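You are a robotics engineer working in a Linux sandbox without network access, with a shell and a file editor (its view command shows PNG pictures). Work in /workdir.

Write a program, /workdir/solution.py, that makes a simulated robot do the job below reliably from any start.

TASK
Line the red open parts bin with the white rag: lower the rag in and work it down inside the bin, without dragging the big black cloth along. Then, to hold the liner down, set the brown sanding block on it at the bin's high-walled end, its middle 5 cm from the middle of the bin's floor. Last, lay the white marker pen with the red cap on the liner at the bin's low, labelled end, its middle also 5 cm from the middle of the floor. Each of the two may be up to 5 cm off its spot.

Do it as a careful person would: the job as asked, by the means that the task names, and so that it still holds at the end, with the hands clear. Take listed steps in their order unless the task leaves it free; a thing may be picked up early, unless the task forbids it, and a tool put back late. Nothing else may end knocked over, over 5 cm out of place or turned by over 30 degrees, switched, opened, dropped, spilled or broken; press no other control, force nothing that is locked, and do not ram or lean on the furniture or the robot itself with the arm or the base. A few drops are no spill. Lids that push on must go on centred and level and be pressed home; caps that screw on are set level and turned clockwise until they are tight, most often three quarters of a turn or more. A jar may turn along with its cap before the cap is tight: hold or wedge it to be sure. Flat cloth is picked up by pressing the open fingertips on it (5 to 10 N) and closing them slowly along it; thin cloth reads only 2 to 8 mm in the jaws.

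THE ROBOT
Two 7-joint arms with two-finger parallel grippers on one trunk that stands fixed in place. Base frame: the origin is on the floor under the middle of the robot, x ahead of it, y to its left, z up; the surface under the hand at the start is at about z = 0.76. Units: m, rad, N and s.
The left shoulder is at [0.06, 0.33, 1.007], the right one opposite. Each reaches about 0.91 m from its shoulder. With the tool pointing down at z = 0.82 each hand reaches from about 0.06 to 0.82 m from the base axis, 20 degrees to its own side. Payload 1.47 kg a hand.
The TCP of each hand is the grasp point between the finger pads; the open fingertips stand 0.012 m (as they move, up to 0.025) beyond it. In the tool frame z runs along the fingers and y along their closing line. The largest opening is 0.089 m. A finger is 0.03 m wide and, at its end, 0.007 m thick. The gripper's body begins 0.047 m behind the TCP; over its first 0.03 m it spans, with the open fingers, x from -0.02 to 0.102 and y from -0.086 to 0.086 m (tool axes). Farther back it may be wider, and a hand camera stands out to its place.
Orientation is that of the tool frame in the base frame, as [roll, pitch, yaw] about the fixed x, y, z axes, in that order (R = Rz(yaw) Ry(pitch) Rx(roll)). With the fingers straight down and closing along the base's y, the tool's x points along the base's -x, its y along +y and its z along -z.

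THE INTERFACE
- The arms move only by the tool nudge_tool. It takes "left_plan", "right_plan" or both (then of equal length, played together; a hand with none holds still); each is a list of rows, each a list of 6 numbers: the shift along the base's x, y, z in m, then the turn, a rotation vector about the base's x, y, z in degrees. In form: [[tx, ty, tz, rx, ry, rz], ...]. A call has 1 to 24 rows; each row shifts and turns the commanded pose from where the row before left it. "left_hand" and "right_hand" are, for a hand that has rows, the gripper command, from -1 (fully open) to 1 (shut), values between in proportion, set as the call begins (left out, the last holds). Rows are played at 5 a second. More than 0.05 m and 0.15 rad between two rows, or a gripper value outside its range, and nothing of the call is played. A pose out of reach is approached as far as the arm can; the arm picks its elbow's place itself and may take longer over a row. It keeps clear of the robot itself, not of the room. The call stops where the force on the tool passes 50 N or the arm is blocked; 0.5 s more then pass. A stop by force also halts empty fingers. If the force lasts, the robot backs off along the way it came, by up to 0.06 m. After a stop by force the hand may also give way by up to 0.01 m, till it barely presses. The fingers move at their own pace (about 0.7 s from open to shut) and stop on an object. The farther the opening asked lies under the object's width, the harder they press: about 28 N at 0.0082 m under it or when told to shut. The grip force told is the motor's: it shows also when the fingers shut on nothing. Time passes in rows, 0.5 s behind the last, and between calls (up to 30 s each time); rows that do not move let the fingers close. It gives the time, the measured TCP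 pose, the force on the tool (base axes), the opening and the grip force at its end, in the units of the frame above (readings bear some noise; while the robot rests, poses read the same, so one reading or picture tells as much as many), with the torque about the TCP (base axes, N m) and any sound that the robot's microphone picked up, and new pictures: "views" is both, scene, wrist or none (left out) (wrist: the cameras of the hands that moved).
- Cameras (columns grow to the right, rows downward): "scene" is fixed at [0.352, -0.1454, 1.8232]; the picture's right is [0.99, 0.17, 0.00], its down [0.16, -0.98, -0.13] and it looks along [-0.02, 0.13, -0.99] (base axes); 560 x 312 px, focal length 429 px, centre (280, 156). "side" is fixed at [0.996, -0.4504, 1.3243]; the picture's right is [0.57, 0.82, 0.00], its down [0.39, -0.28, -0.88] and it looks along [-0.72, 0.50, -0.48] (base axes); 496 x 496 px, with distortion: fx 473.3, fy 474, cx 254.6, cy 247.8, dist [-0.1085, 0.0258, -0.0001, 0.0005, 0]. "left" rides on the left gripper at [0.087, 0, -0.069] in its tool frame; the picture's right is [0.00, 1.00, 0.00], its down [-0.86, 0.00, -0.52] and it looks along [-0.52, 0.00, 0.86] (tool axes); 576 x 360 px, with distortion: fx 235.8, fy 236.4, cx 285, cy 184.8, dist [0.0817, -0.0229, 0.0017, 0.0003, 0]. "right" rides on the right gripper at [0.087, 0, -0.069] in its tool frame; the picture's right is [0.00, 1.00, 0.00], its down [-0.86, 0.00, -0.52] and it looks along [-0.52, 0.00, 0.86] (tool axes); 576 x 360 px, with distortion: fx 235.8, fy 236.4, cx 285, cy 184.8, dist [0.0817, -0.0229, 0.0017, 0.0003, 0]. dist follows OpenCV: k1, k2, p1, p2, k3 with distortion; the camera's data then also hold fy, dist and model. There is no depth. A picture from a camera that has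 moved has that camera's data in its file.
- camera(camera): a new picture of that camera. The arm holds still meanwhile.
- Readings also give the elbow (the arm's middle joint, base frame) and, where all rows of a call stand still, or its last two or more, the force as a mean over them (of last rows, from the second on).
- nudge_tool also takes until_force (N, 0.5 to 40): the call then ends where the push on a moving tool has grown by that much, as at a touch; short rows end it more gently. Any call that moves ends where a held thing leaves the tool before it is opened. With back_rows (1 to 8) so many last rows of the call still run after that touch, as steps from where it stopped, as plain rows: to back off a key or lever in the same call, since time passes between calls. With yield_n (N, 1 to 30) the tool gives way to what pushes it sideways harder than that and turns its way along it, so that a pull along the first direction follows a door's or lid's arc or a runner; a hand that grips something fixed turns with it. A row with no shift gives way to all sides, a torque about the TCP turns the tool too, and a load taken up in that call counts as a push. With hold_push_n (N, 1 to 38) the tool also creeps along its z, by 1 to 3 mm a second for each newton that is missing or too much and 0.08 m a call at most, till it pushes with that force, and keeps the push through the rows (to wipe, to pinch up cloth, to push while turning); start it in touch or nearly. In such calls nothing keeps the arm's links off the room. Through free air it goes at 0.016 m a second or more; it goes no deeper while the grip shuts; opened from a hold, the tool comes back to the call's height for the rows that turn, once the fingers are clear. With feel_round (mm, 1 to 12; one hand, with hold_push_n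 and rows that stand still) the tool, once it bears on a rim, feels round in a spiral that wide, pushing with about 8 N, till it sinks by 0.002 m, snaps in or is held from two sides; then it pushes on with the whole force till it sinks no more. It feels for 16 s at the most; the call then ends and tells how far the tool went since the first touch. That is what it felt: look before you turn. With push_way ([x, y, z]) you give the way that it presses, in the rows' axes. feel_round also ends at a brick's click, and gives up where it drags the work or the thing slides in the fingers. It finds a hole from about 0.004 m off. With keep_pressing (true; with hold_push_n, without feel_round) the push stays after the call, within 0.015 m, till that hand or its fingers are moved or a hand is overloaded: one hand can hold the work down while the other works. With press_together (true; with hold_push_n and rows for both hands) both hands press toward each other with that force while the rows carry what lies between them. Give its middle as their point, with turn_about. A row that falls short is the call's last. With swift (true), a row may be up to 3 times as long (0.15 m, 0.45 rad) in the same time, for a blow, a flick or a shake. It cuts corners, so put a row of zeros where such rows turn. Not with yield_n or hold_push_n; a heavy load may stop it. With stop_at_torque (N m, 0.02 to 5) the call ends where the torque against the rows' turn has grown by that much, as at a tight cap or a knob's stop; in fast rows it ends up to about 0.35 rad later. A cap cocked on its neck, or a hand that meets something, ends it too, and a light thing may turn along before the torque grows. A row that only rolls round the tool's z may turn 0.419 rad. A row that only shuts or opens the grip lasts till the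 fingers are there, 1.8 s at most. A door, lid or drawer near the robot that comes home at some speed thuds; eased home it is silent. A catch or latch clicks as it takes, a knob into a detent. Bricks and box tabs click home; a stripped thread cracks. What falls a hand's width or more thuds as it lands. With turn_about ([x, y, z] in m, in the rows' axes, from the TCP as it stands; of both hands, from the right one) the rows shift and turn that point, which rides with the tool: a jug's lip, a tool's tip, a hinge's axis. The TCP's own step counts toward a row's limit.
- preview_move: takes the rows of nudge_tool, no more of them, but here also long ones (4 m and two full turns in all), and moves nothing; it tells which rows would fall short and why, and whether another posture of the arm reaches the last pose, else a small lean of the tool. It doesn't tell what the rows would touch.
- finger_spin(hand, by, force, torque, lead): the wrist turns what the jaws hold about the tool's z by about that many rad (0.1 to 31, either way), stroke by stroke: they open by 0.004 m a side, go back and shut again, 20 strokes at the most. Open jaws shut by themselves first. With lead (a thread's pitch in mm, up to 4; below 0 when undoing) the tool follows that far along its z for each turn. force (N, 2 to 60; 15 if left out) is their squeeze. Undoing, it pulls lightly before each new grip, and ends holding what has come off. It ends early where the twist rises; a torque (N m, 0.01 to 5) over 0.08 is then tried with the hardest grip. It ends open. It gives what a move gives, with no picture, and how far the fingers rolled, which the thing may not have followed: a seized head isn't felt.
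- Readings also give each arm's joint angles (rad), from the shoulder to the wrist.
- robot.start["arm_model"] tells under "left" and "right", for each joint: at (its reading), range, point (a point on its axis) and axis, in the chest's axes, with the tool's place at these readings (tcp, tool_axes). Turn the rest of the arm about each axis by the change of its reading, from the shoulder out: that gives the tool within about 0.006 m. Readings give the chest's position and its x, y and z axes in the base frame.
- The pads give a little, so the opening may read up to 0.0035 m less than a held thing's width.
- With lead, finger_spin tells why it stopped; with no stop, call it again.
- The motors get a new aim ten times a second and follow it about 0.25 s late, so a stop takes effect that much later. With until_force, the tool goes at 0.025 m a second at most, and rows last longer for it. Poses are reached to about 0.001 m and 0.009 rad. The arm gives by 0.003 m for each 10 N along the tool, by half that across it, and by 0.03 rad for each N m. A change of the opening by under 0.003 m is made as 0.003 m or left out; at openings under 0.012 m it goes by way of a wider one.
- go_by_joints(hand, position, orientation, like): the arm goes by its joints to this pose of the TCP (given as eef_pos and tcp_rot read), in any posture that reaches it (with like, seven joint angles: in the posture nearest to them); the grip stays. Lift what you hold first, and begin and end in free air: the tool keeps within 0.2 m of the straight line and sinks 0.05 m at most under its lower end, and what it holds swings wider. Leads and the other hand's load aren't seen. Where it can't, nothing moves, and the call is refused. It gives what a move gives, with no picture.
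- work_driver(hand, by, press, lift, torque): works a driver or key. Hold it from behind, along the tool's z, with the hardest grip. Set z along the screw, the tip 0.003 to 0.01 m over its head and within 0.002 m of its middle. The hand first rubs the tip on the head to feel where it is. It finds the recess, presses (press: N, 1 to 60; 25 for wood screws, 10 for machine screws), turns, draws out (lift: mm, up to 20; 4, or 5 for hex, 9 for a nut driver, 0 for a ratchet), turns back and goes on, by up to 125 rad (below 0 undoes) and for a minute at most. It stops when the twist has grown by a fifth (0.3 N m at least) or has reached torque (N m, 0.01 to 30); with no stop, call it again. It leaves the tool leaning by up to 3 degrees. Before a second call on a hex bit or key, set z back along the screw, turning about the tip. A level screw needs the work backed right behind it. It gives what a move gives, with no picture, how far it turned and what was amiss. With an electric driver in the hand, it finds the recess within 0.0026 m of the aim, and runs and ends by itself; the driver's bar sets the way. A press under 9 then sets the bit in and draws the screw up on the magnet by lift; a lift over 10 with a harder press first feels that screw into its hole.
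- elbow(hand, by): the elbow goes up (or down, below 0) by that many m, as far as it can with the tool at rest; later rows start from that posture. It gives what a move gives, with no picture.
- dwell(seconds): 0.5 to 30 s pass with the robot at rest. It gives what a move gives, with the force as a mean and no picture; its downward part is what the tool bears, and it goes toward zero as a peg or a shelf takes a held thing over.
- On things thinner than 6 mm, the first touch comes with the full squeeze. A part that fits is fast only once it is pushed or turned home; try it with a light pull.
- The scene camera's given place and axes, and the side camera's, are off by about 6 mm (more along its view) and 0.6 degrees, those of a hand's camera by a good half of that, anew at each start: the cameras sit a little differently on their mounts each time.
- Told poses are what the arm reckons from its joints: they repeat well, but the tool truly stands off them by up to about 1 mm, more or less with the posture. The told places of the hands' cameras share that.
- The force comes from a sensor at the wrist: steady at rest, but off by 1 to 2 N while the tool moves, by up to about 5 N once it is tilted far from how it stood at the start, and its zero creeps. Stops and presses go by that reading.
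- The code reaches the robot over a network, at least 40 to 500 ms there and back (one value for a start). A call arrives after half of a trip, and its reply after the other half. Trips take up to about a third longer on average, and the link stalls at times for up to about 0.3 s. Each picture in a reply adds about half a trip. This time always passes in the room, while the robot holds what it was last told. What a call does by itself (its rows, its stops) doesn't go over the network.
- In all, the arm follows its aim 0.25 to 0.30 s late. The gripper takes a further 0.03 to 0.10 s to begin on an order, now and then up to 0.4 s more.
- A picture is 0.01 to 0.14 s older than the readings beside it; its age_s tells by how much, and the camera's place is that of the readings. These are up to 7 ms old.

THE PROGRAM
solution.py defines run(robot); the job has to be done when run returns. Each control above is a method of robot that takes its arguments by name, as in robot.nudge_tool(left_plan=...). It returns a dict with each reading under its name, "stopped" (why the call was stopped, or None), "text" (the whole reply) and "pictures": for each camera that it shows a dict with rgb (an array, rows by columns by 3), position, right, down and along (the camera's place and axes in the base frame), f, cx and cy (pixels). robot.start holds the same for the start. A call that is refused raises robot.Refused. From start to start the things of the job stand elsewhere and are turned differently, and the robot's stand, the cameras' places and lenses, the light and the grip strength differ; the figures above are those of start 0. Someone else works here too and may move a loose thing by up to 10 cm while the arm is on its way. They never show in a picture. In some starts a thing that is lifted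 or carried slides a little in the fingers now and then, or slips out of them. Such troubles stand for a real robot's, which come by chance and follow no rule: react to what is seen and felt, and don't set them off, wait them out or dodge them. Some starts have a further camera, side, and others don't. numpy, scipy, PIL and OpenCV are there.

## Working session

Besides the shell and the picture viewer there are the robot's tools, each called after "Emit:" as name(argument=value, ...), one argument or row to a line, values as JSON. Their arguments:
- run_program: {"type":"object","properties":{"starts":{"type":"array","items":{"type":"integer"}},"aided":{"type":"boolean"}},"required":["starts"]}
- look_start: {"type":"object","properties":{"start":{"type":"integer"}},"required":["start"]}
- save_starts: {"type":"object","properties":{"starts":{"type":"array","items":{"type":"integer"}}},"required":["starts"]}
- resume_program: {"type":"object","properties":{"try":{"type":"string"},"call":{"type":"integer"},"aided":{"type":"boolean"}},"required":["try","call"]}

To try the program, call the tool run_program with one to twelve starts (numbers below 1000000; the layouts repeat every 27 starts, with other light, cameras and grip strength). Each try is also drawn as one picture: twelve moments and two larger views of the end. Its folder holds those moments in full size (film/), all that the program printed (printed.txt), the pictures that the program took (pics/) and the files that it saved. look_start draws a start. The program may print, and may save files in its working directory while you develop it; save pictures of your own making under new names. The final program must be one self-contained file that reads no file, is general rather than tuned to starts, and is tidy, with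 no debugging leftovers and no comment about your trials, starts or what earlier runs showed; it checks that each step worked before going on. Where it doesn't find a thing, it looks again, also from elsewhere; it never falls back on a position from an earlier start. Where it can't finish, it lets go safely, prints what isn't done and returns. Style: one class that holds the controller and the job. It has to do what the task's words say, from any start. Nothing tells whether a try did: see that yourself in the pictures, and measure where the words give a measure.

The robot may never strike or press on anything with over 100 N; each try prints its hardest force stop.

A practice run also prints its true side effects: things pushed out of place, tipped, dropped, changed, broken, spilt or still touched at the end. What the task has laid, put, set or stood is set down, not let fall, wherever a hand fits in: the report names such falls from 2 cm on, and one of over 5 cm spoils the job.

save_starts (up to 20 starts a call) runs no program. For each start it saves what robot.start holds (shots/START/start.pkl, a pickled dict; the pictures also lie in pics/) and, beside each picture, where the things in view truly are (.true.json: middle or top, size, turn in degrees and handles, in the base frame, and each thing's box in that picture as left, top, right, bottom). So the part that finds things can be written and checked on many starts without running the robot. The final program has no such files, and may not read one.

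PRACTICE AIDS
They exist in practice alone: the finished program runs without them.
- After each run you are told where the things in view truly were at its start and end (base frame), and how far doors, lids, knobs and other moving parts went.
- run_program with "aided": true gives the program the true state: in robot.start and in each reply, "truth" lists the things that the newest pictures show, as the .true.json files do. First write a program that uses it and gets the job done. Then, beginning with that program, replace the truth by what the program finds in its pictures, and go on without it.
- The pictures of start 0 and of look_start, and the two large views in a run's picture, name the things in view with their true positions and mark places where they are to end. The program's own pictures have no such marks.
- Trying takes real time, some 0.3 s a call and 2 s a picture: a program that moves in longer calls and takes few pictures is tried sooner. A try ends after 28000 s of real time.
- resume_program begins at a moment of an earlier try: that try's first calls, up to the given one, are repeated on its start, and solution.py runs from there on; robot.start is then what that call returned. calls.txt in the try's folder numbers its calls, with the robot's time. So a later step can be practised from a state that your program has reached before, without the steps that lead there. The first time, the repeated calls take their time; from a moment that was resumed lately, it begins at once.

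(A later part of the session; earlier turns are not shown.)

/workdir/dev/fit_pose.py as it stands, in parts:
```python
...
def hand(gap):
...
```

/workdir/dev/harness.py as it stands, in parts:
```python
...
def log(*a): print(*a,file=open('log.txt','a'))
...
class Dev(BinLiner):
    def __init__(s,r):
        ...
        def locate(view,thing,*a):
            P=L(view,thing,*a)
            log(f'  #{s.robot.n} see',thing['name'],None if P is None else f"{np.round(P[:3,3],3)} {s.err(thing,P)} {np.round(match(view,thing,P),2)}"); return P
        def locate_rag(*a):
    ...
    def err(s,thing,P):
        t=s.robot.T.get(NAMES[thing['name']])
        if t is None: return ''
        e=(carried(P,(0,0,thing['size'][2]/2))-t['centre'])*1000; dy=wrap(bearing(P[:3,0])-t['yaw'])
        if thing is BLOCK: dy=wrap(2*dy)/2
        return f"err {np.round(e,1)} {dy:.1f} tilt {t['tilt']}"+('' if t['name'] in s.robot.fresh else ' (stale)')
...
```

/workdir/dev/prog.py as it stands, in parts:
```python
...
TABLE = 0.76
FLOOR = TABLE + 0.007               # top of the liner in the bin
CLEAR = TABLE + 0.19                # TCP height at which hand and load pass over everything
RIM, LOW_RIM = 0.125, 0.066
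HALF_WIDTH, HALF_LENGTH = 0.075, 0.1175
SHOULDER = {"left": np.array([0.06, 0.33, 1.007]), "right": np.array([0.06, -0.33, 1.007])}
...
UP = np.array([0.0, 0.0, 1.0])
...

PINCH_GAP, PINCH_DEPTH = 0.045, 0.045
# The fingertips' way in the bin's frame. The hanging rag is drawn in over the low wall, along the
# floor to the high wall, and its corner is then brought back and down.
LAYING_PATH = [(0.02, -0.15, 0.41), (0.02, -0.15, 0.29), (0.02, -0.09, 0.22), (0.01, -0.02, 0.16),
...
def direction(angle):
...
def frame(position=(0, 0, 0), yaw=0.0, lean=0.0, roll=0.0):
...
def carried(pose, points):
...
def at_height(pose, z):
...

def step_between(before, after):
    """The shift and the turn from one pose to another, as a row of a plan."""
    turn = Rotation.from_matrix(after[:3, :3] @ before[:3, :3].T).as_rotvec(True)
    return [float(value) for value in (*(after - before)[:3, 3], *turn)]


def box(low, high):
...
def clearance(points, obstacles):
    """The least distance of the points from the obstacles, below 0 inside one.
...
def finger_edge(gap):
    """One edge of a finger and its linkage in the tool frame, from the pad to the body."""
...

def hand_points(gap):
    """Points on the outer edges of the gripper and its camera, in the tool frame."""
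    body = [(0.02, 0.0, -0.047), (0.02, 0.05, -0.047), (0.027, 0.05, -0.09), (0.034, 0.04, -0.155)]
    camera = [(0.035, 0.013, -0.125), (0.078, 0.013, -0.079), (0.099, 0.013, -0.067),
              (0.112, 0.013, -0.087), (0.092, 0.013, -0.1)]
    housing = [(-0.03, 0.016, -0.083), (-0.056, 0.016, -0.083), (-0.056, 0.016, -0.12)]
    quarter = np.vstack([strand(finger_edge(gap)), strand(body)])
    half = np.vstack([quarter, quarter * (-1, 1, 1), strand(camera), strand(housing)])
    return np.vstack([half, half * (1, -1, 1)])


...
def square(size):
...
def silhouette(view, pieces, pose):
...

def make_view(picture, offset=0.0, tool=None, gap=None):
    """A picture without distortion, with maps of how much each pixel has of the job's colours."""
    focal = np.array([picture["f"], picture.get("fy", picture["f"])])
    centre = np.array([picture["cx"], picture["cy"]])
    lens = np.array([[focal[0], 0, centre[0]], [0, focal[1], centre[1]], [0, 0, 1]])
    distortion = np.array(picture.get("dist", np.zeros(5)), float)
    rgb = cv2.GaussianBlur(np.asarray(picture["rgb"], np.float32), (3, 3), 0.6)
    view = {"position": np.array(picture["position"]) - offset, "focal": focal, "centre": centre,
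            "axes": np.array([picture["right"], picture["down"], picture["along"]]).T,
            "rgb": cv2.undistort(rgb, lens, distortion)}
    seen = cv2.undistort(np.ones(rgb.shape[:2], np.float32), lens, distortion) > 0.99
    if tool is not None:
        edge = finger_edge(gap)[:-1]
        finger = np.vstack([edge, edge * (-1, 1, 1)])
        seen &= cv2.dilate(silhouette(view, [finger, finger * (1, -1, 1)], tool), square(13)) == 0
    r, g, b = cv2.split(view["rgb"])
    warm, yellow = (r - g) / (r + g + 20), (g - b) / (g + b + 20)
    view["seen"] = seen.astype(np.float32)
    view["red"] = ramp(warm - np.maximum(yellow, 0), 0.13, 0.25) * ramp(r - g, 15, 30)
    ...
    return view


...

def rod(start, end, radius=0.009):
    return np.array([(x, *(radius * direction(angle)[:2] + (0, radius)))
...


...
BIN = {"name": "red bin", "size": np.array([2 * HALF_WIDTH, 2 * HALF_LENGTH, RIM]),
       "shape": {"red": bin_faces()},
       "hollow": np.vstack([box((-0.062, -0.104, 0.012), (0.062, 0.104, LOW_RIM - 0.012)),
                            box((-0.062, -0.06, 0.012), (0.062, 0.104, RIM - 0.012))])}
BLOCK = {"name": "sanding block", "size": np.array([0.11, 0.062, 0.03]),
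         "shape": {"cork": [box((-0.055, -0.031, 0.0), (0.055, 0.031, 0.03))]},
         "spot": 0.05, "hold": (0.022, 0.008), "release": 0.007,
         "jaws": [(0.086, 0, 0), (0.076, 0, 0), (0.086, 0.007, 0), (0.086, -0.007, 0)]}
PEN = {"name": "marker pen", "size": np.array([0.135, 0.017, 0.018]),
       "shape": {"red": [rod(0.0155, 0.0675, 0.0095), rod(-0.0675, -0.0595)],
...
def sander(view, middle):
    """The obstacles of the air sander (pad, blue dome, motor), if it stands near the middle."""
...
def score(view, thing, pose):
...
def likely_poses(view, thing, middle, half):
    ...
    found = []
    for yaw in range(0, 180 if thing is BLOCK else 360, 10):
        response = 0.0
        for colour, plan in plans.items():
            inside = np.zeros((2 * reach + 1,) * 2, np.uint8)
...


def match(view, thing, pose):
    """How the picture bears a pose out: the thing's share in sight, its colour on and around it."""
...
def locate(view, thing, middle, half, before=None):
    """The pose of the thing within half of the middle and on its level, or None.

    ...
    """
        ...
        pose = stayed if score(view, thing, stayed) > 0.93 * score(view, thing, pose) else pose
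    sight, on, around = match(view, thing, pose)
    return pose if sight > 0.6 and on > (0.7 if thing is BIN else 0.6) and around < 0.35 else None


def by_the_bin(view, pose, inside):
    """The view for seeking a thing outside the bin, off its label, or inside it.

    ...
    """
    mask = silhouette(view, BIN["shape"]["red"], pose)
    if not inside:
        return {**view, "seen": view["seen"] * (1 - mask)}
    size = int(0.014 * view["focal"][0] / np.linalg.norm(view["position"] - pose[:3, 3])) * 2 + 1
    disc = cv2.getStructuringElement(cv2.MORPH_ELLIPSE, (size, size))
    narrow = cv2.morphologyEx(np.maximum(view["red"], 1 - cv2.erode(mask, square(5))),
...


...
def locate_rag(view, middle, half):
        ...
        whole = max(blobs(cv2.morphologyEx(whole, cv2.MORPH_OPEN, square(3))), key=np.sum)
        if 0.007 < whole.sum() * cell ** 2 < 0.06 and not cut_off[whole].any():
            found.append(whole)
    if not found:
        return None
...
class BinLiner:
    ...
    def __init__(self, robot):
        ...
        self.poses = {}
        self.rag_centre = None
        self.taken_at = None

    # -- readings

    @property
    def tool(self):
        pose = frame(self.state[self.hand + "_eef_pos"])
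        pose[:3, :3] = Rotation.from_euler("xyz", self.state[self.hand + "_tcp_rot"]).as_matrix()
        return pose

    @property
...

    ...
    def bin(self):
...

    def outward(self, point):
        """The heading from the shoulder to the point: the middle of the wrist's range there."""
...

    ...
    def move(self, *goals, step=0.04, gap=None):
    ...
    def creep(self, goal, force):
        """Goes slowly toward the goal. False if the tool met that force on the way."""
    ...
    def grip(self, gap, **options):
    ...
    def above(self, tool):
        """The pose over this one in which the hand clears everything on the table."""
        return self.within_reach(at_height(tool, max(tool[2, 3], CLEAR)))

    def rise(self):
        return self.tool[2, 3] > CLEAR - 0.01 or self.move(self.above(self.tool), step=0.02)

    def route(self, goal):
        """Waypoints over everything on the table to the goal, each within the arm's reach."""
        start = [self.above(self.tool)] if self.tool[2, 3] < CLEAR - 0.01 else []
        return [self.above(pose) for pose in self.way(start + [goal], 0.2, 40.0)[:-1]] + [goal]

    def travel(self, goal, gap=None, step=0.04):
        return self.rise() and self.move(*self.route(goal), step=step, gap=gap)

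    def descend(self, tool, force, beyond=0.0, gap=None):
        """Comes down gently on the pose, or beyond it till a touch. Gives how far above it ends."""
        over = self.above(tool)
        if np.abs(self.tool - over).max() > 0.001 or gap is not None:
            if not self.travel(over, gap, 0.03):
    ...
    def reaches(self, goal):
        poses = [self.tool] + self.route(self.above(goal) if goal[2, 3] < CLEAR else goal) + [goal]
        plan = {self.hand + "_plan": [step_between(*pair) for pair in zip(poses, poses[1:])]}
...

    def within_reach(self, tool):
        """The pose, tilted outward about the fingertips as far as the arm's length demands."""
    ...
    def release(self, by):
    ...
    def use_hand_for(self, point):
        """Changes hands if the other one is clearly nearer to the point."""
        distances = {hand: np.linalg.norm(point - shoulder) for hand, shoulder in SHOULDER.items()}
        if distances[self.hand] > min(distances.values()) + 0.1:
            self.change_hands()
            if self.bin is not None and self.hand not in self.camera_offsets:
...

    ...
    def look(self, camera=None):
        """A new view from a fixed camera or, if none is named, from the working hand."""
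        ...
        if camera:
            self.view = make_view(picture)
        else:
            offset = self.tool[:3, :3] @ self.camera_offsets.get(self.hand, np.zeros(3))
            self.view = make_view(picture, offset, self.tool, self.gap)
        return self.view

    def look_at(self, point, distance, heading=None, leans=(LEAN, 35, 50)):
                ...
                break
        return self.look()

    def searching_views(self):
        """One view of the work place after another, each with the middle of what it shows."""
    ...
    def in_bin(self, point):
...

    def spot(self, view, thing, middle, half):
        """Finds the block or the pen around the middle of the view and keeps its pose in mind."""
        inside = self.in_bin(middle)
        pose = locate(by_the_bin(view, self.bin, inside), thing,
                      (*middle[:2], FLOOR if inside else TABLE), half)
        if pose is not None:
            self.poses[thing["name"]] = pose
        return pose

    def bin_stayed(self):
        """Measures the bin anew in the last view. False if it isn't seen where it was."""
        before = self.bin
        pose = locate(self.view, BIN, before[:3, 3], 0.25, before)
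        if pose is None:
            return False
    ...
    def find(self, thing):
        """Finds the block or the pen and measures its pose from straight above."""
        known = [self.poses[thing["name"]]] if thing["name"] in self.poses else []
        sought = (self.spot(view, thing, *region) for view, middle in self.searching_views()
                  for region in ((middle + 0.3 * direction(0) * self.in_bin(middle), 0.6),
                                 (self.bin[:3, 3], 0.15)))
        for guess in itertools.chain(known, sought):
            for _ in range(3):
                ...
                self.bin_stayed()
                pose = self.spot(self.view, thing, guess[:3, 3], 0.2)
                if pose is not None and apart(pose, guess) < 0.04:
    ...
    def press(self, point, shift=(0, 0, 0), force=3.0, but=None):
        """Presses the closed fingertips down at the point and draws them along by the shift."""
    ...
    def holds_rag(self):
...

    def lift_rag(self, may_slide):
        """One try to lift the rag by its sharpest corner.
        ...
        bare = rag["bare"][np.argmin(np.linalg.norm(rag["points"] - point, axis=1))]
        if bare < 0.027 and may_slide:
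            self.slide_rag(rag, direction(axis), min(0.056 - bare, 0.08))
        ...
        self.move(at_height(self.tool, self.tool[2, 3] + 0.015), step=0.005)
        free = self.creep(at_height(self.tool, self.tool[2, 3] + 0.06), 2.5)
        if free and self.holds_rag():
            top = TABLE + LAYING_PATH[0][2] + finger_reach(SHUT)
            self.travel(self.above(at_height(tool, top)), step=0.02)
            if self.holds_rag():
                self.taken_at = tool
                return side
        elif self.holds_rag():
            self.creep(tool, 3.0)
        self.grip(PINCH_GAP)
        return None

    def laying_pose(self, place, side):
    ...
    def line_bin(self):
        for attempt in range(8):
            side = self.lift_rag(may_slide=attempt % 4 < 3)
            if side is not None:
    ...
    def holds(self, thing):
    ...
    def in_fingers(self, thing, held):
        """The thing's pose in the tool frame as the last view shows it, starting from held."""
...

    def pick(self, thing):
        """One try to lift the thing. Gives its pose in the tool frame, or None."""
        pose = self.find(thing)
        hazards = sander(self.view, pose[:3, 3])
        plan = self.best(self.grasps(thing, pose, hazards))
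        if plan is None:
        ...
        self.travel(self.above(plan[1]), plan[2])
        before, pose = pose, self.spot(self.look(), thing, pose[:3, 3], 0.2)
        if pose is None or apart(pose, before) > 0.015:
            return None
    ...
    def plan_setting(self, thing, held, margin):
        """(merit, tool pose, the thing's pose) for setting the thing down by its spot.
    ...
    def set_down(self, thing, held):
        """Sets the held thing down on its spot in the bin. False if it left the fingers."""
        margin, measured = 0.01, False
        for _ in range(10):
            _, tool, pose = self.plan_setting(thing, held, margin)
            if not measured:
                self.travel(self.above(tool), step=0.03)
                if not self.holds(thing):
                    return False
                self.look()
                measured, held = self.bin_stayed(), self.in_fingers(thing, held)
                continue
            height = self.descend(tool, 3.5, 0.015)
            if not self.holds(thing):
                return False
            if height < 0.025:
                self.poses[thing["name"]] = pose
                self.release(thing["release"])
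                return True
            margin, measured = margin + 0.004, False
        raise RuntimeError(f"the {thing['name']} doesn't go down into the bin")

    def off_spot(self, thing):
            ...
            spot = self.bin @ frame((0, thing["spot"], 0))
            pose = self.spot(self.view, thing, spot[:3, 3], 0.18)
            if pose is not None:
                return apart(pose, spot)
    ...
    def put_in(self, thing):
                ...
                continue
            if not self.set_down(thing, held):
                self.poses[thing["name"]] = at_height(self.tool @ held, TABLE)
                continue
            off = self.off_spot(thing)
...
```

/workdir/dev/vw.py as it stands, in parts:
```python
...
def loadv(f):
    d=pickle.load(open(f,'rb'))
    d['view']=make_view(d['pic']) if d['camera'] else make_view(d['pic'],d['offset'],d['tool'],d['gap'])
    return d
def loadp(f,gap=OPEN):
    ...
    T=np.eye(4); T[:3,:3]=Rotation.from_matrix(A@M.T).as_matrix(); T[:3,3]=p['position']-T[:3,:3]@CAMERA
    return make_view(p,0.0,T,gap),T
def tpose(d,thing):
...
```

```bash
cd /workdir; python3 - <<'E'
s=open('dev/prog.py').read()
def rep(a,b,n=1):
    global s
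    assert s.count(a)==n,(a,s.count(a))
    s=s.replace(a,b)

rep('''CLEAR = TABLE + 0.19                # TCP height at which hand and load pass over everything
''','''CLEAR = TABLE + 0.19                # TCP height at which the hand passes over everything
SAG = 0.03                          # allowance for a load that slides or tilts in the fingers
''')
rep('''def step_between(before, after):''','''def in_work_area(points):
    """Whether the points lie ahead of the robot and within the reach of a hand."""
    distances = [np.linalg.norm((points - shoulder)[..., :2], axis=-1) for shoulder in SHOULDER.values()]
    return (points[..., 0] > 0.15) & (np.minimum(*distances) < 0.9)


def step_between(before, after):''')
rep('''def make_view(picture, offset=0.0, tool=None, gap=None):''','''def without(view, pieces, pose, margin=0):
    """The view in which the pieces, and that many pixels around them, count as not seen."""
    hidden = cv2.dilate(silhouette(view, pieces, pose), square(2 * margin + 1))
    return {**view, "seen": view["seen"] * (1 - hidden)}


def make_view(picture, offset=0.0):''')
rep('''    if tool is not None:
        edge = finger_edge(gap)[:-1]
        finger = np.vstack([edge, edge * (-1, 1, 1)])
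        seen &= cv2.dilate(silhouette(view, [finger, finger * (1, -1, 1)], tool), square(13)) == 0
''','')
rep('''def hand_points(gap):''','''def fingers(gap):
    """The two fingers as convex pieces in the tool frame."""
    edge = finger_edge(gap)[:-1]
    finger = np.vstack([edge, edge * (-1, 1, 1)])
    return [finger, finger * (1, -1, 1)]


def hand_points(gap):''')
rep('''def rod(start, end, radius=0.009):''','''def cork_block(*size):
    half = np.array(size) * (0.5, 0.5, 0)
    return {"name": "sanding block", "size": np.array(size),
            "shape": {"cork": [box(-half, size - half)]}}


def rod(start, end, radius=0.009):''')
rep('''BLOCK = {"name": "sanding block", "size": np.array([0.11, 0.062, 0.03]),
         "shape": {"cork": [box((-0.055, -0.031, 0.0), (0.055, 0.031, 0.03))]},
         "spot": 0.05, "hold": (0.022, 0.008), "release": 0.007,
         "jaws": [(0.086, 0, 0), (0.076, 0, 0), (0.086, 0.007, 0), (0.086, -0.007, 0)]}
''','''BLOCK = {**cork_block(0.11, 0.062, 0.03), "spot": 0.05, "hold": (0.022, 0.008), "release": 0.007,
         "jaws": [(0.086, 0, 0), (0.076, 0, 0), (0.086, 0.007, 0), (0.086, -0.007, 0)]}
BLOCK_ON_EDGE = cork_block(0.11, 0.03, 0.062)
''')
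rep('''    for yaw in range(0, 180 if thing is BLOCK else 360, 10):
        response = 0.0
''','''    for yaw in range(0, 180 if "cork" in plans else 360, 10):
        response = in_work_area(ground) - 1.0
''')
rep('''    sight, on, around = match(view, thing, pose)
    return pose if sight > 0.6 and on > (0.7 if thing is BIN else 0.6) and around < 0.35 else None
''','''    sight, on, around = match(view, thing, pose)
    seen = sight > (0.6 if before is None else 0.45) and on > (0.7 if thing is BIN else 0.6)
    return pose if seen and around < 0.35 and in_work_area(pose[:3, 3]) else None
''')
rep('''    mask = silhouette(view, BIN["shape"]["red"], pose)
    if not inside:
        return {**view, "seen": view["seen"] * (1 - mask)}
''','''    if not inside:
        return without(view, BIN["shape"]["red"], pose)
    mask = silhouette(view, BIN["shape"]["red"], pose)
''')
rep('''        if 0.007 < whole.sum() * cell ** 2 < 0.06 and not cut_off[whole].any():
            found.append(whole)
''','''        if (0.007 < whole.sum() * cell ** 2 < 0.06 and not cut_off[whole].any()
                and in_work_area(ground[whole].mean(axis=0))):
            found.append(whole)
''')
rep('''        self.rag_centre = None
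        self.taken_at = None
''','''        self.rag_centre = None
        self.block_on_edge = False
        self.taken_at = None
''')
rep('''    @property
    def tool(self):
        pose = frame(self.state[self.hand + "_eef_pos"])
        pose[:3, :3] = Rotation.from_euler("xyz", self.state[self.hand + "_tcp_rot"]).as_matrix()
        return pose
''','''    def tool_of(self, hand):
        pose = frame(self.state[hand + "_eef_pos"])
        pose[:3, :3] = Rotation.from_euler("xyz", self.state[hand + "_tcp_rot"]).as_matrix()
        return pose

    def arm(self, hand):
        """Convex pieces that enclose the links of an arm."""
        joints = [SHOULDER[hand] - 0.27 * UP, SHOULDER[hand], self.state[hand + "_elbow"],
                  *carried(self.tool_of(hand), [-0.25 * UP, -0.06 * UP])]
        cube = box([-0.075] * 3, [0.075] * 3)
        return [np.vstack([cube + a, cube + b]) for a, b in zip(joints, joints[1:])]

    @property
    def tool(self):
        return self.tool_of(self.hand)
''')
rep('''    def outward(self, point):''','''    @property
    def travel_height(self):
        return CLEAR if self.taken_at is None else CLEAR + SAG

    def outward(self, point):''')
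rep('''        return self.within_reach(at_height(tool, max(tool[2, 3], CLEAR)))

    def rise(self):
        return self.tool[2, 3] > CLEAR - 0.01 or self.move(self.above(self.tool), step=0.02)
''','''        return self.within_reach(at_height(tool, max(tool[2, 3], self.travel_height)))

    def is_low(self, tool):
        return tool[2, 3] < self.travel_height - 0.012

    def rise(self):
        return not self.is_low(self.tool) or self.move(self.above(self.tool), step=0.02)
''')
rep('''start = [self.above(self.tool)] if self.tool[2, 3] < CLEAR - 0.01 else []''','''start = [self.above(self.tool)] if self.is_low(self.tool) else []''')
rep('''self.route(self.above(goal) if goal[2, 3] < CLEAR else goal)''','''self.route(self.above(goal) if self.is_low(goal) else goal)''')
rep('''        """Changes hands if the other one is clearly nearer to the point."""
        distances = {hand: np.linalg.norm(point - shoulder) for hand, shoulder in SHOULDER.items()}
        if distances[self.hand] > min(distances.values()) + 0.1:
''','''        """Changes hands if the other one is clearly nearer to the point or spares a stretch."""
        distances = {hand: np.linalg.norm(point - shoulder) for hand, shoulder in SHOULDER.items()}
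        margin = 0.1 if distances[self.hand] < 0.72 else 0.02
        if distances[self.hand] > min(distances.values()) + margin:
''')
rep('''            self.view = make_view(picture)
        else:
            offset = self.tool[:3, :3] @ self.camera_offsets.get(self.hand, np.zeros(3))
            self.view = make_view(picture, offset, self.tool, self.gap)
''','''            self.view = without(make_view(picture), self.arm("left") + self.arm("right"), frame())
        else:
            offset = self.tool[:3, :3] @ self.camera_offsets.get(self.hand, np.zeros(3))
            self.view = without(make_view(picture, offset), fingers(self.gap), self.tool, 6)
''')
rep('''    def spot(self, view, thing, middle, half):
        """Finds the block or the pen around the middle of the view and keeps its pose in mind."""
        inside = self.in_bin(middle)
        pose = locate(by_the_bin(view, self.bin, inside), thing,
                      (*middle[:2], FLOOR if inside else TABLE), half)
        if pose is not None:
            self.poses[thing["name"]] = pose
        return pose

    def bin_stayed(self):
        """Measures the bin anew in the last view. False if it isn't seen where it was."""
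        before = self.bin
        pose = locate(self.view, BIN, before[:3, 3], 0.25, before)
''','''    def sight(self, thing, middle, half, inside):
        """Finds the block or the pen in the last view, inside the bin or outside, and notes it."""
        view = by_the_bin(self.view, self.bin, inside)
        middle = (*middle[:2], FLOOR if inside else TABLE)
        stances = (BLOCK, BLOCK_ON_EDGE) if thing is BLOCK else (thing,)
        fits = [(stance, locate(view, stance, middle, half)) for stance in stances]
        fits = [fit for fit in fits if fit[1] is not None]
        if not fits:
            return None
        stance, pose = max(fits, key=lambda fit: score(view, *fit))
        self.poses[thing["name"]] = pose
        self.block_on_edge = stance is BLOCK_ON_EDGE
        return pose

    def sight_near(self, thing, pose):
        return self.sight(thing, pose[:3, 3], 0.2, self.in_bin(pose[:3, 3]))

    def bin_stayed(self):
        """Measures the bin anew in the last view. False if it isn't seen where it was."""
        before = self.bin
        pose = locate(self.view, BIN, before[:3, 3], 0.25, before)
''')
rep('''        sought = (self.spot(view, thing, *region) for view, middle in self.searching_views()
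                  for region in ((middle + 0.3 * direction(0) * self.in_bin(middle), 0.6),
                                 (self.bin[:3, 3], 0.15)))
''','''        sought = (self.sight(thing, *region) for _, middle in self.searching_views()
                  for region in ((middle, 0.6, False), (self.bin[:3, 3], 0.15, True)))
''')
rep('''pose = self.spot(self.view, thing, guess[:3, 3], 0.2)''','''pose = self.sight_near(thing, guess)''')
rep('''    def lift_rag(self, may_slide):''','''    def lift_rag(self, choosy):''')
rep('''        if bare < 0.027 and may_slide:''','''        if bare < 0.027 and choosy:''')
rep('''        free = self.creep(at_height(self.tool, self.tool[2, 3] + 0.06), 2.5)
        if free and self.holds_rag():
''','''        firm = self.gap > FOLD or not choosy
        if firm and self.creep(at_height(self.tool, self.tool[2, 3] + 0.06), 2.5) and self.holds_rag():
''')
rep('''PINCH_GAP, PINCH_DEPTH = 0.045, 0.045
''','''PINCH_GAP, PINCH_DEPTH = 0.045, 0.045
FOLD = 0.002                        # a thinner pinch is a mere crease, from which the rag hangs askew
''')
rep('''self.lift_rag(may_slide=attempt % 4 < 3)''','''self.lift_rag(choosy=attempt % 4 < 3)''')
rep('''    def pick(self, thing):
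        """One try to lift the thing. Gives its pose in the tool frame, or None."""
        pose = self.find(thing)
        hazards = sander(self.view, pose[:3, 3])
''','''    def topple_block(self, pose, hazards):
        """Draws the top of the block that stands on edge over to the side with more room."""
        obstacles = self.obstacles(pose[:3, 3], BLOCK) + hazards
        top = pose[:3, 3] + BLOCK_ON_EDGE["size"][2] * UP
        shift = max((0.05 * pose[:3, 1], -0.05 * pose[:3, 1]),
                    key=lambda shift: clearance(np.array([pose[:3, 3] + shift]), obstacles))
        self.press(top, shift, but=BLOCK)

    def pick(self, thing):
        """One try to lift the thing. Gives its pose in the tool frame, or None."""
        pose = self.find(thing)
        hazards = sander(self.view, pose[:3, 3])
        if self.block_on_edge:
            self.topple_block(pose, hazards)
            return None
''')
rep('''        before, pose = pose, self.spot(self.look(), thing, pose[:3, 3], 0.2)
''','''        self.look()
        before, pose = pose, self.sight_near(thing, pose)
''')
rep('''                self.rise()
                if self.holds(thing):
                    self.taken_at = tool
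                    return held
        self.grip(gap)
''','''                self.taken_at = tool
                self.rise()
                if self.holds(thing):
                    return held
        self.taken_at = None
        self.grip(gap)
''')
rep('''        margin, measured = 0.01, False
        for _ in range(10):
            _, tool, pose = self.plan_setting(thing, held, margin)
            if not measured:
                self.travel(self.above(tool), step=0.03)
                if not self.holds(thing):
                    return False
                self.look()
                measured, held = self.bin_stayed(), self.in_fingers(thing, held)
                continue
            height = self.descend(tool, 3.5, 0.015)
            if not self.holds(thing):
                return False
            if height < 0.025:
                self.poses[thing["name"]] = pose
                self.release(thing["release"])
                return True
            margin, measured = margin + 0.004, False
        raise''','''        for touches in range(5):
            margin = 0.01 + 0.004 * touches
            for looks in range(3):
                over = self.above(self.plan_setting(thing, held, margin)[1])
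                self.travel(self.above(frame(0.04 * looks * UP) @ over), step=0.03)
                if not self.holds(thing):
                    return False
                self.look()
                held = self.in_fingers(thing, held)
                self.view = without(self.view, sum(thing["shape"].values(), []), self.tool @ held, 6)
                if self.bin_stayed():
                    break
            _, tool, pose = self.plan_setting(thing, held, margin)
            height = self.descend(tool, 3.5, 0.015)
            if not self.holds(thing):
                return False
            if height < 0.02 + 0.006 * touches:
                self.poses[thing["name"]] = pose
                self.release(thing["release"])
                return True
        raise''')
rep('''            pose = self.spot(self.view, thing, spot[:3, 3], 0.18)
''','''            pose = self.sight_near(thing, spot)
''')
rep('''            if not self.set_down(thing, held):
                self.poses''','''            if not self.set_down(thing, held):
                self.taken_at = None
                self.poses''')
open('dev/prog.py','w').write(s)

v=open('dev/vw.py').read()
v=v.replace("make_view(d['pic'],d['offset'],d['tool'],d['gap'])","without(make_view(d['pic'],d['offset']),fingers(d['gap']),d['tool'],6)").replace("make_view(p,0.0,T,gap),T","without(make_view(p),fingers(gap),T,6),T")
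open('dev/vw.py','w').write(v)
h=open('dev/harness.py').read()
h=h.replace("log(f'  #{s.robot.n} see',thing['name'],None","log(f'  #{s.robot.n} see',thing['name']+(' EDGE' if thing is BLOCK_ON_EDGE else ''),None").replace("{np.round(match(view,thing,P),2)}\"","{np.round(match(view,thing,P),2)} sc {score(view,thing,P):.0f}\"").replace("if thing is BLOCK: dy","if thing['name']==BLOCK['name']: dy")
open('dev/harness.py','w').write(h)
E
cat > dev/t_edge.py <<'E'
import sys; sys.path.insert(0,'/workdir/dev')
from vw import *
for f in sorted(sum([glob.glob(g) for g in sys.argv[1:]],[])):
    d=loadv(f); v=d['view']; t=d['truth'].get('sanding block')
    if not t or 'sanding block' not in d['fresh'] or d['bin'] is None or d['gap']<.07 or t['centre'][2]>.82: continue
    c=np.array(t['centre']); x,y,_=carried(np.linalg.inv(d['bin']),c); ins=abs(x)<.075 and abs(y)<.1175
    w=by_the_bin(v,d['bin'],ins); r=[]
    for th in (BLOCK,BLOCK_ON_EDGE):
        P=locate(w,th,(*c[:2],FLOOR if ins else TABLE),.2); r.append(None if P is None else round(score(w,th,P)))
    edge=60<t['tilt']<120
    if r!=[None,None]:
        got=(r[1] or -1e9)>(r[0] or -1e9); q=(min(r)/max(r) if None not in r else 0)
        if edge or got or q>.85: print(f[5:],d['camera'],'in' if ins else '','dist',round(np.linalg.norm(v['position']-c),2),'tilt',t['tilt'],r,'WRONG' if got!=edge else '')
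E
python3 dev/t_edge.py 'runs/01[6-9]*/view*.pkl' 'runs/020*/view*.pkl' | head -90
```

```text
016_start2/view015.pkl None  dist 0.53 tilt 0 [2376, 2073] 
016_start2/view041.pkl None  dist 0.45 tilt 0 [3874, 4039] WRONG
016_start2/view042.pkl None  dist 0.45 tilt 0 [3876, 4028] WRONG
016_start2/view056.pkl None  dist 0.52 tilt 0 [1787, 1588] 
016_start2/view066.pkl None  dist 0.69 tilt 0 [813, 807] 
016_start2/view068.pkl None  dist 0.45 tilt 0 [2573, 2546] 
016_start20/view036.pkl None  dist 0.53 tilt 0 [3291, 2935] 
016_start20/view044.pkl None  dist 0.53 tilt 0 [None, 1461] WRONG
016_start20/view045.pkl None  dist 0.53 tilt 0 [None, 1453] WRONG
016_start20/view093.pkl scene in dist 1.44 tilt 1 [270, 289] WRONG
016_start20/view098.pkl None in dist 0.49 tilt 1 [981, 886] 
016_start20/view108.pkl None in dist 0.52 tilt 1 [2013, 1844] 
016_start20/view112.pkl None in dist 0.51 tilt 1 [949, 893] 
016_start6/view042.pkl None  dist 0.47 tilt 0 [1721, 1851] WRONG
016_start6/view046.pkl None  dist 0.58 tilt 0 [1086, 1162] WRONG
016_start6/view048.pkl None  dist 0.63 tilt 0 [949, 964] WRONG
016_start6/view067.pkl None  dist 0.64 tilt 0 [1765, 1713] 
016_start9/view043.pkl None  dist 0.53 tilt 0 [2128, 1881] 
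016_start9/view076.pkl scene in dist 1.48 tilt 1 [271, 320] WRONG
016_start9/view106.pkl scene in dist 1.48 tilt 2 [271, 319] WRONG
017_start1/view032.pkl scene in dist 1.1 tilt 0 [559, 545] 
017_start11/view032.pkl scene in dist 1.09 tilt 0 [586, 526] 
017_start12/view007.pkl None  dist 0.41 tilt 0 [2383, 2439] WRONG
017_start13/view013.pkl scene  dist 1.14 tilt 0 [919, 865] 
017_start14/view010.pkl None  dist 0.4 tilt 0 [None, 2087] WRONG
017_start14/view011.pkl None  dist 0.39 tilt 0 [None, 2058] WRONG
017_start14/view012.pkl None  dist 0.39 tilt 0 [None, 2156] WRONG
017_start15/view052.pkl None in dist 0.46 tilt 0 [3634, 3374] 
017_start3/view007.pkl None  dist 0.38 tilt 0 [2497, 2660] WRONG
017_start3/view010.pkl None  dist 0.39 tilt 0 [None, 2663] WRONG
017_start3/view011.pkl None  dist 0.39 tilt 0 [None, 2663] WRONG
017_start3/view012.pkl None  dist 0.39 tilt 0 [None, 2706] WRONG
017_start3/view013.pkl scene  dist 1.44 tilt 0 [391, 391] 
017_start4/view053.pkl None in dist 0.47 tilt 0 [2175, 2179] WRONG
017_start5/view051.pkl None in dist 0.37 tilt 0 [1882, 1759] 
017_start8/view124.pkl None in dist 0.61 tilt 180 [2443, 2092] 
017_start8/view127.pkl None in dist 0.56 tilt 180 [937, 1037] WRONG
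018_start8/view078.pkl scene  dist 1.09 tilt 0 [None, 134] WRONG
018_start8/view081.pkl None  dist 0.46 tilt 0 [4976, 5005] WRONG
018_start8/view084.pkl None  dist 0.46 tilt 0 [3479, 3327] 
018_start8/view085.pkl None  dist 0.46 tilt 0 [3474, 3331] 
019_start1/view090.pkl None  dist 0.36 tilt 0 [2912, 2479] 
019_start1/view177.pkl scene  dist 1.08 tilt 0 [413, 409] 
019_start1/view181.pkl None  dist 0.42 tilt 0 [4349, 4575] WRONG
019_start1/view184.pkl None  dist 0.42 tilt 0 [3208, 3185] 
019_start1/view185.pkl None  dist 0.42 tilt 0 [3193, 3183] 
019_start10/view202.pkl scene  dist 1.08 tilt 0 [None, 88] WRONG
019_start2/view058.pkl None  dist 0.32 tilt 90 [None, 1952] 
019_start2/view059.pkl None  dist 0.32 tilt 90 [None, 1969] 
019_start2/view060.pkl scene  dist 1.04 tilt 90 [None, 355] 
019_start2/view061.pkl side  dist 1.1 tilt 90 [267, 761] 
019_start2/view063.pkl None  dist 0.33 tilt 90 [None, 2168] 
019_start2/view065.pkl None  dist 0.51 tilt 90 [779, 1301] 
019_start2/view067.pkl None  dist 0.32 tilt 90 [None, 2083] 
019_start2/view071.pkl None  dist 0.53 tilt 90 [None, 570] 
019_start2/view073.pkl None  dist 0.5 tilt 90 [None, 1002] 
019_start2/view084.pkl None  dist 0.55 tilt 90 [1425, 1738] 
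019_start2/view087.pkl None  dist 0.32 tilt 90 [None, 2001] 
019_start2/view088.pkl None  dist 0.32 tilt 90 [None, 1940] 
019_start2/view089.pkl scene  dist 1.04 tilt 90 [None, 355] 
019_start3/view007.pkl None  dist 0.38 tilt 0 [2518, 2686] WRONG
019_start3/view010.pkl None  dist 0.39 tilt 0 [None, 2608] WRONG
019_start3/view011.pkl None  dist 0.39 tilt 0 [None, 2618] WRONG
019_start3/view012.pkl None  dist 0.38 tilt 0 [None, 2655] WRONG
019_start3/view013.pkl scene  dist 1.44 tilt 0 [381, 388] WRONG
019_start3/view207.pkl scene  dist 1.43 tilt 0 [315, 312] 
019_start3/view210.pkl None  dist 0.39 tilt 0 [3500, 3652] WRONG
019_start3/view213.pkl None  dist 0.38 tilt 0 [2865, 2946] WRONG
019_start3/view214.pkl None  dist 0.38 tilt 0 [2853, 2931] WRONG
019_start8/view057.pkl None  dist 0.35 tilt 160 [3586, 3623] WRONG
019_start8/view183.pkl scene  dist 1.1 tilt 180 [147, 197] WRONG
019_start8/view189.pkl None  dist 0.49 tilt 180 [3483, 3137] 
019_start8/view190.pkl None  dist 0.49 tilt 180 [3497, 3158] 
020_start11/view028.pkl None in dist 0.32 tilt 90 [None, 2353] 
020_start11/view029.pkl None in dist 0.32 tilt 90 [None, 2350] 
020_start11/view030.pkl scene in dist 1.09 tilt 90 [169, 355] 
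020_start11/view033.pkl None in dist 0.33 tilt 90 [None, 2272] 
020_start11/view036.pkl None in dist 0.33 tilt 90 [None, 2417] 
020_start11/view037.pkl None in dist 0.33 tilt 90 [None, 2414] 
020_start12/view007.pkl None  dist 0.41 tilt 0 [2427, 2449] WRONG
020_start3/view007.pkl None  dist 0.38 tilt 0 [2503, 2659] WRONG
020_start3/view010.pkl None  dist 0.39 tilt 0 [None, 2689] WRONG
020_start3/view011.pkl None  dist 0.39 tilt 0 [None, 2712] WRONG
020_start3/view012.pkl None  dist 0.39 tilt 0 [None, 2751] WRONG
020_start3/view013.pkl scene  dist 1.44 tilt 0 [383, 389] WRONG
```

```bash
cd /workdir; python3 - <<'E'
s=open('dev/prog.py').read()
a='''        stance, pose = max(fits, key=lambda fit: score(view, *fit))
'''
b='''        stance, pose = max(fits, key=lambda fit: score(view, *fit) * (1.15 if fit[0] is thing else 1))
'''
assert a in s; open('dev/prog.py','w').write(s.replace(a,b))
E
cat > dev/stub.py <<'E'
import sys; sys.path.insert(0,'/workdir/dev')
from harness import *
def run(robot): Dev(robot).run()
E
cp dev/stub.py solution.py; python3 -c "
import sys; sys.path.insert(0,'dev')
import harness"; python3 -m pyflakes dev/prog.py 2>&1 | head
```

```text
python3.13: No module named pyflakes
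```

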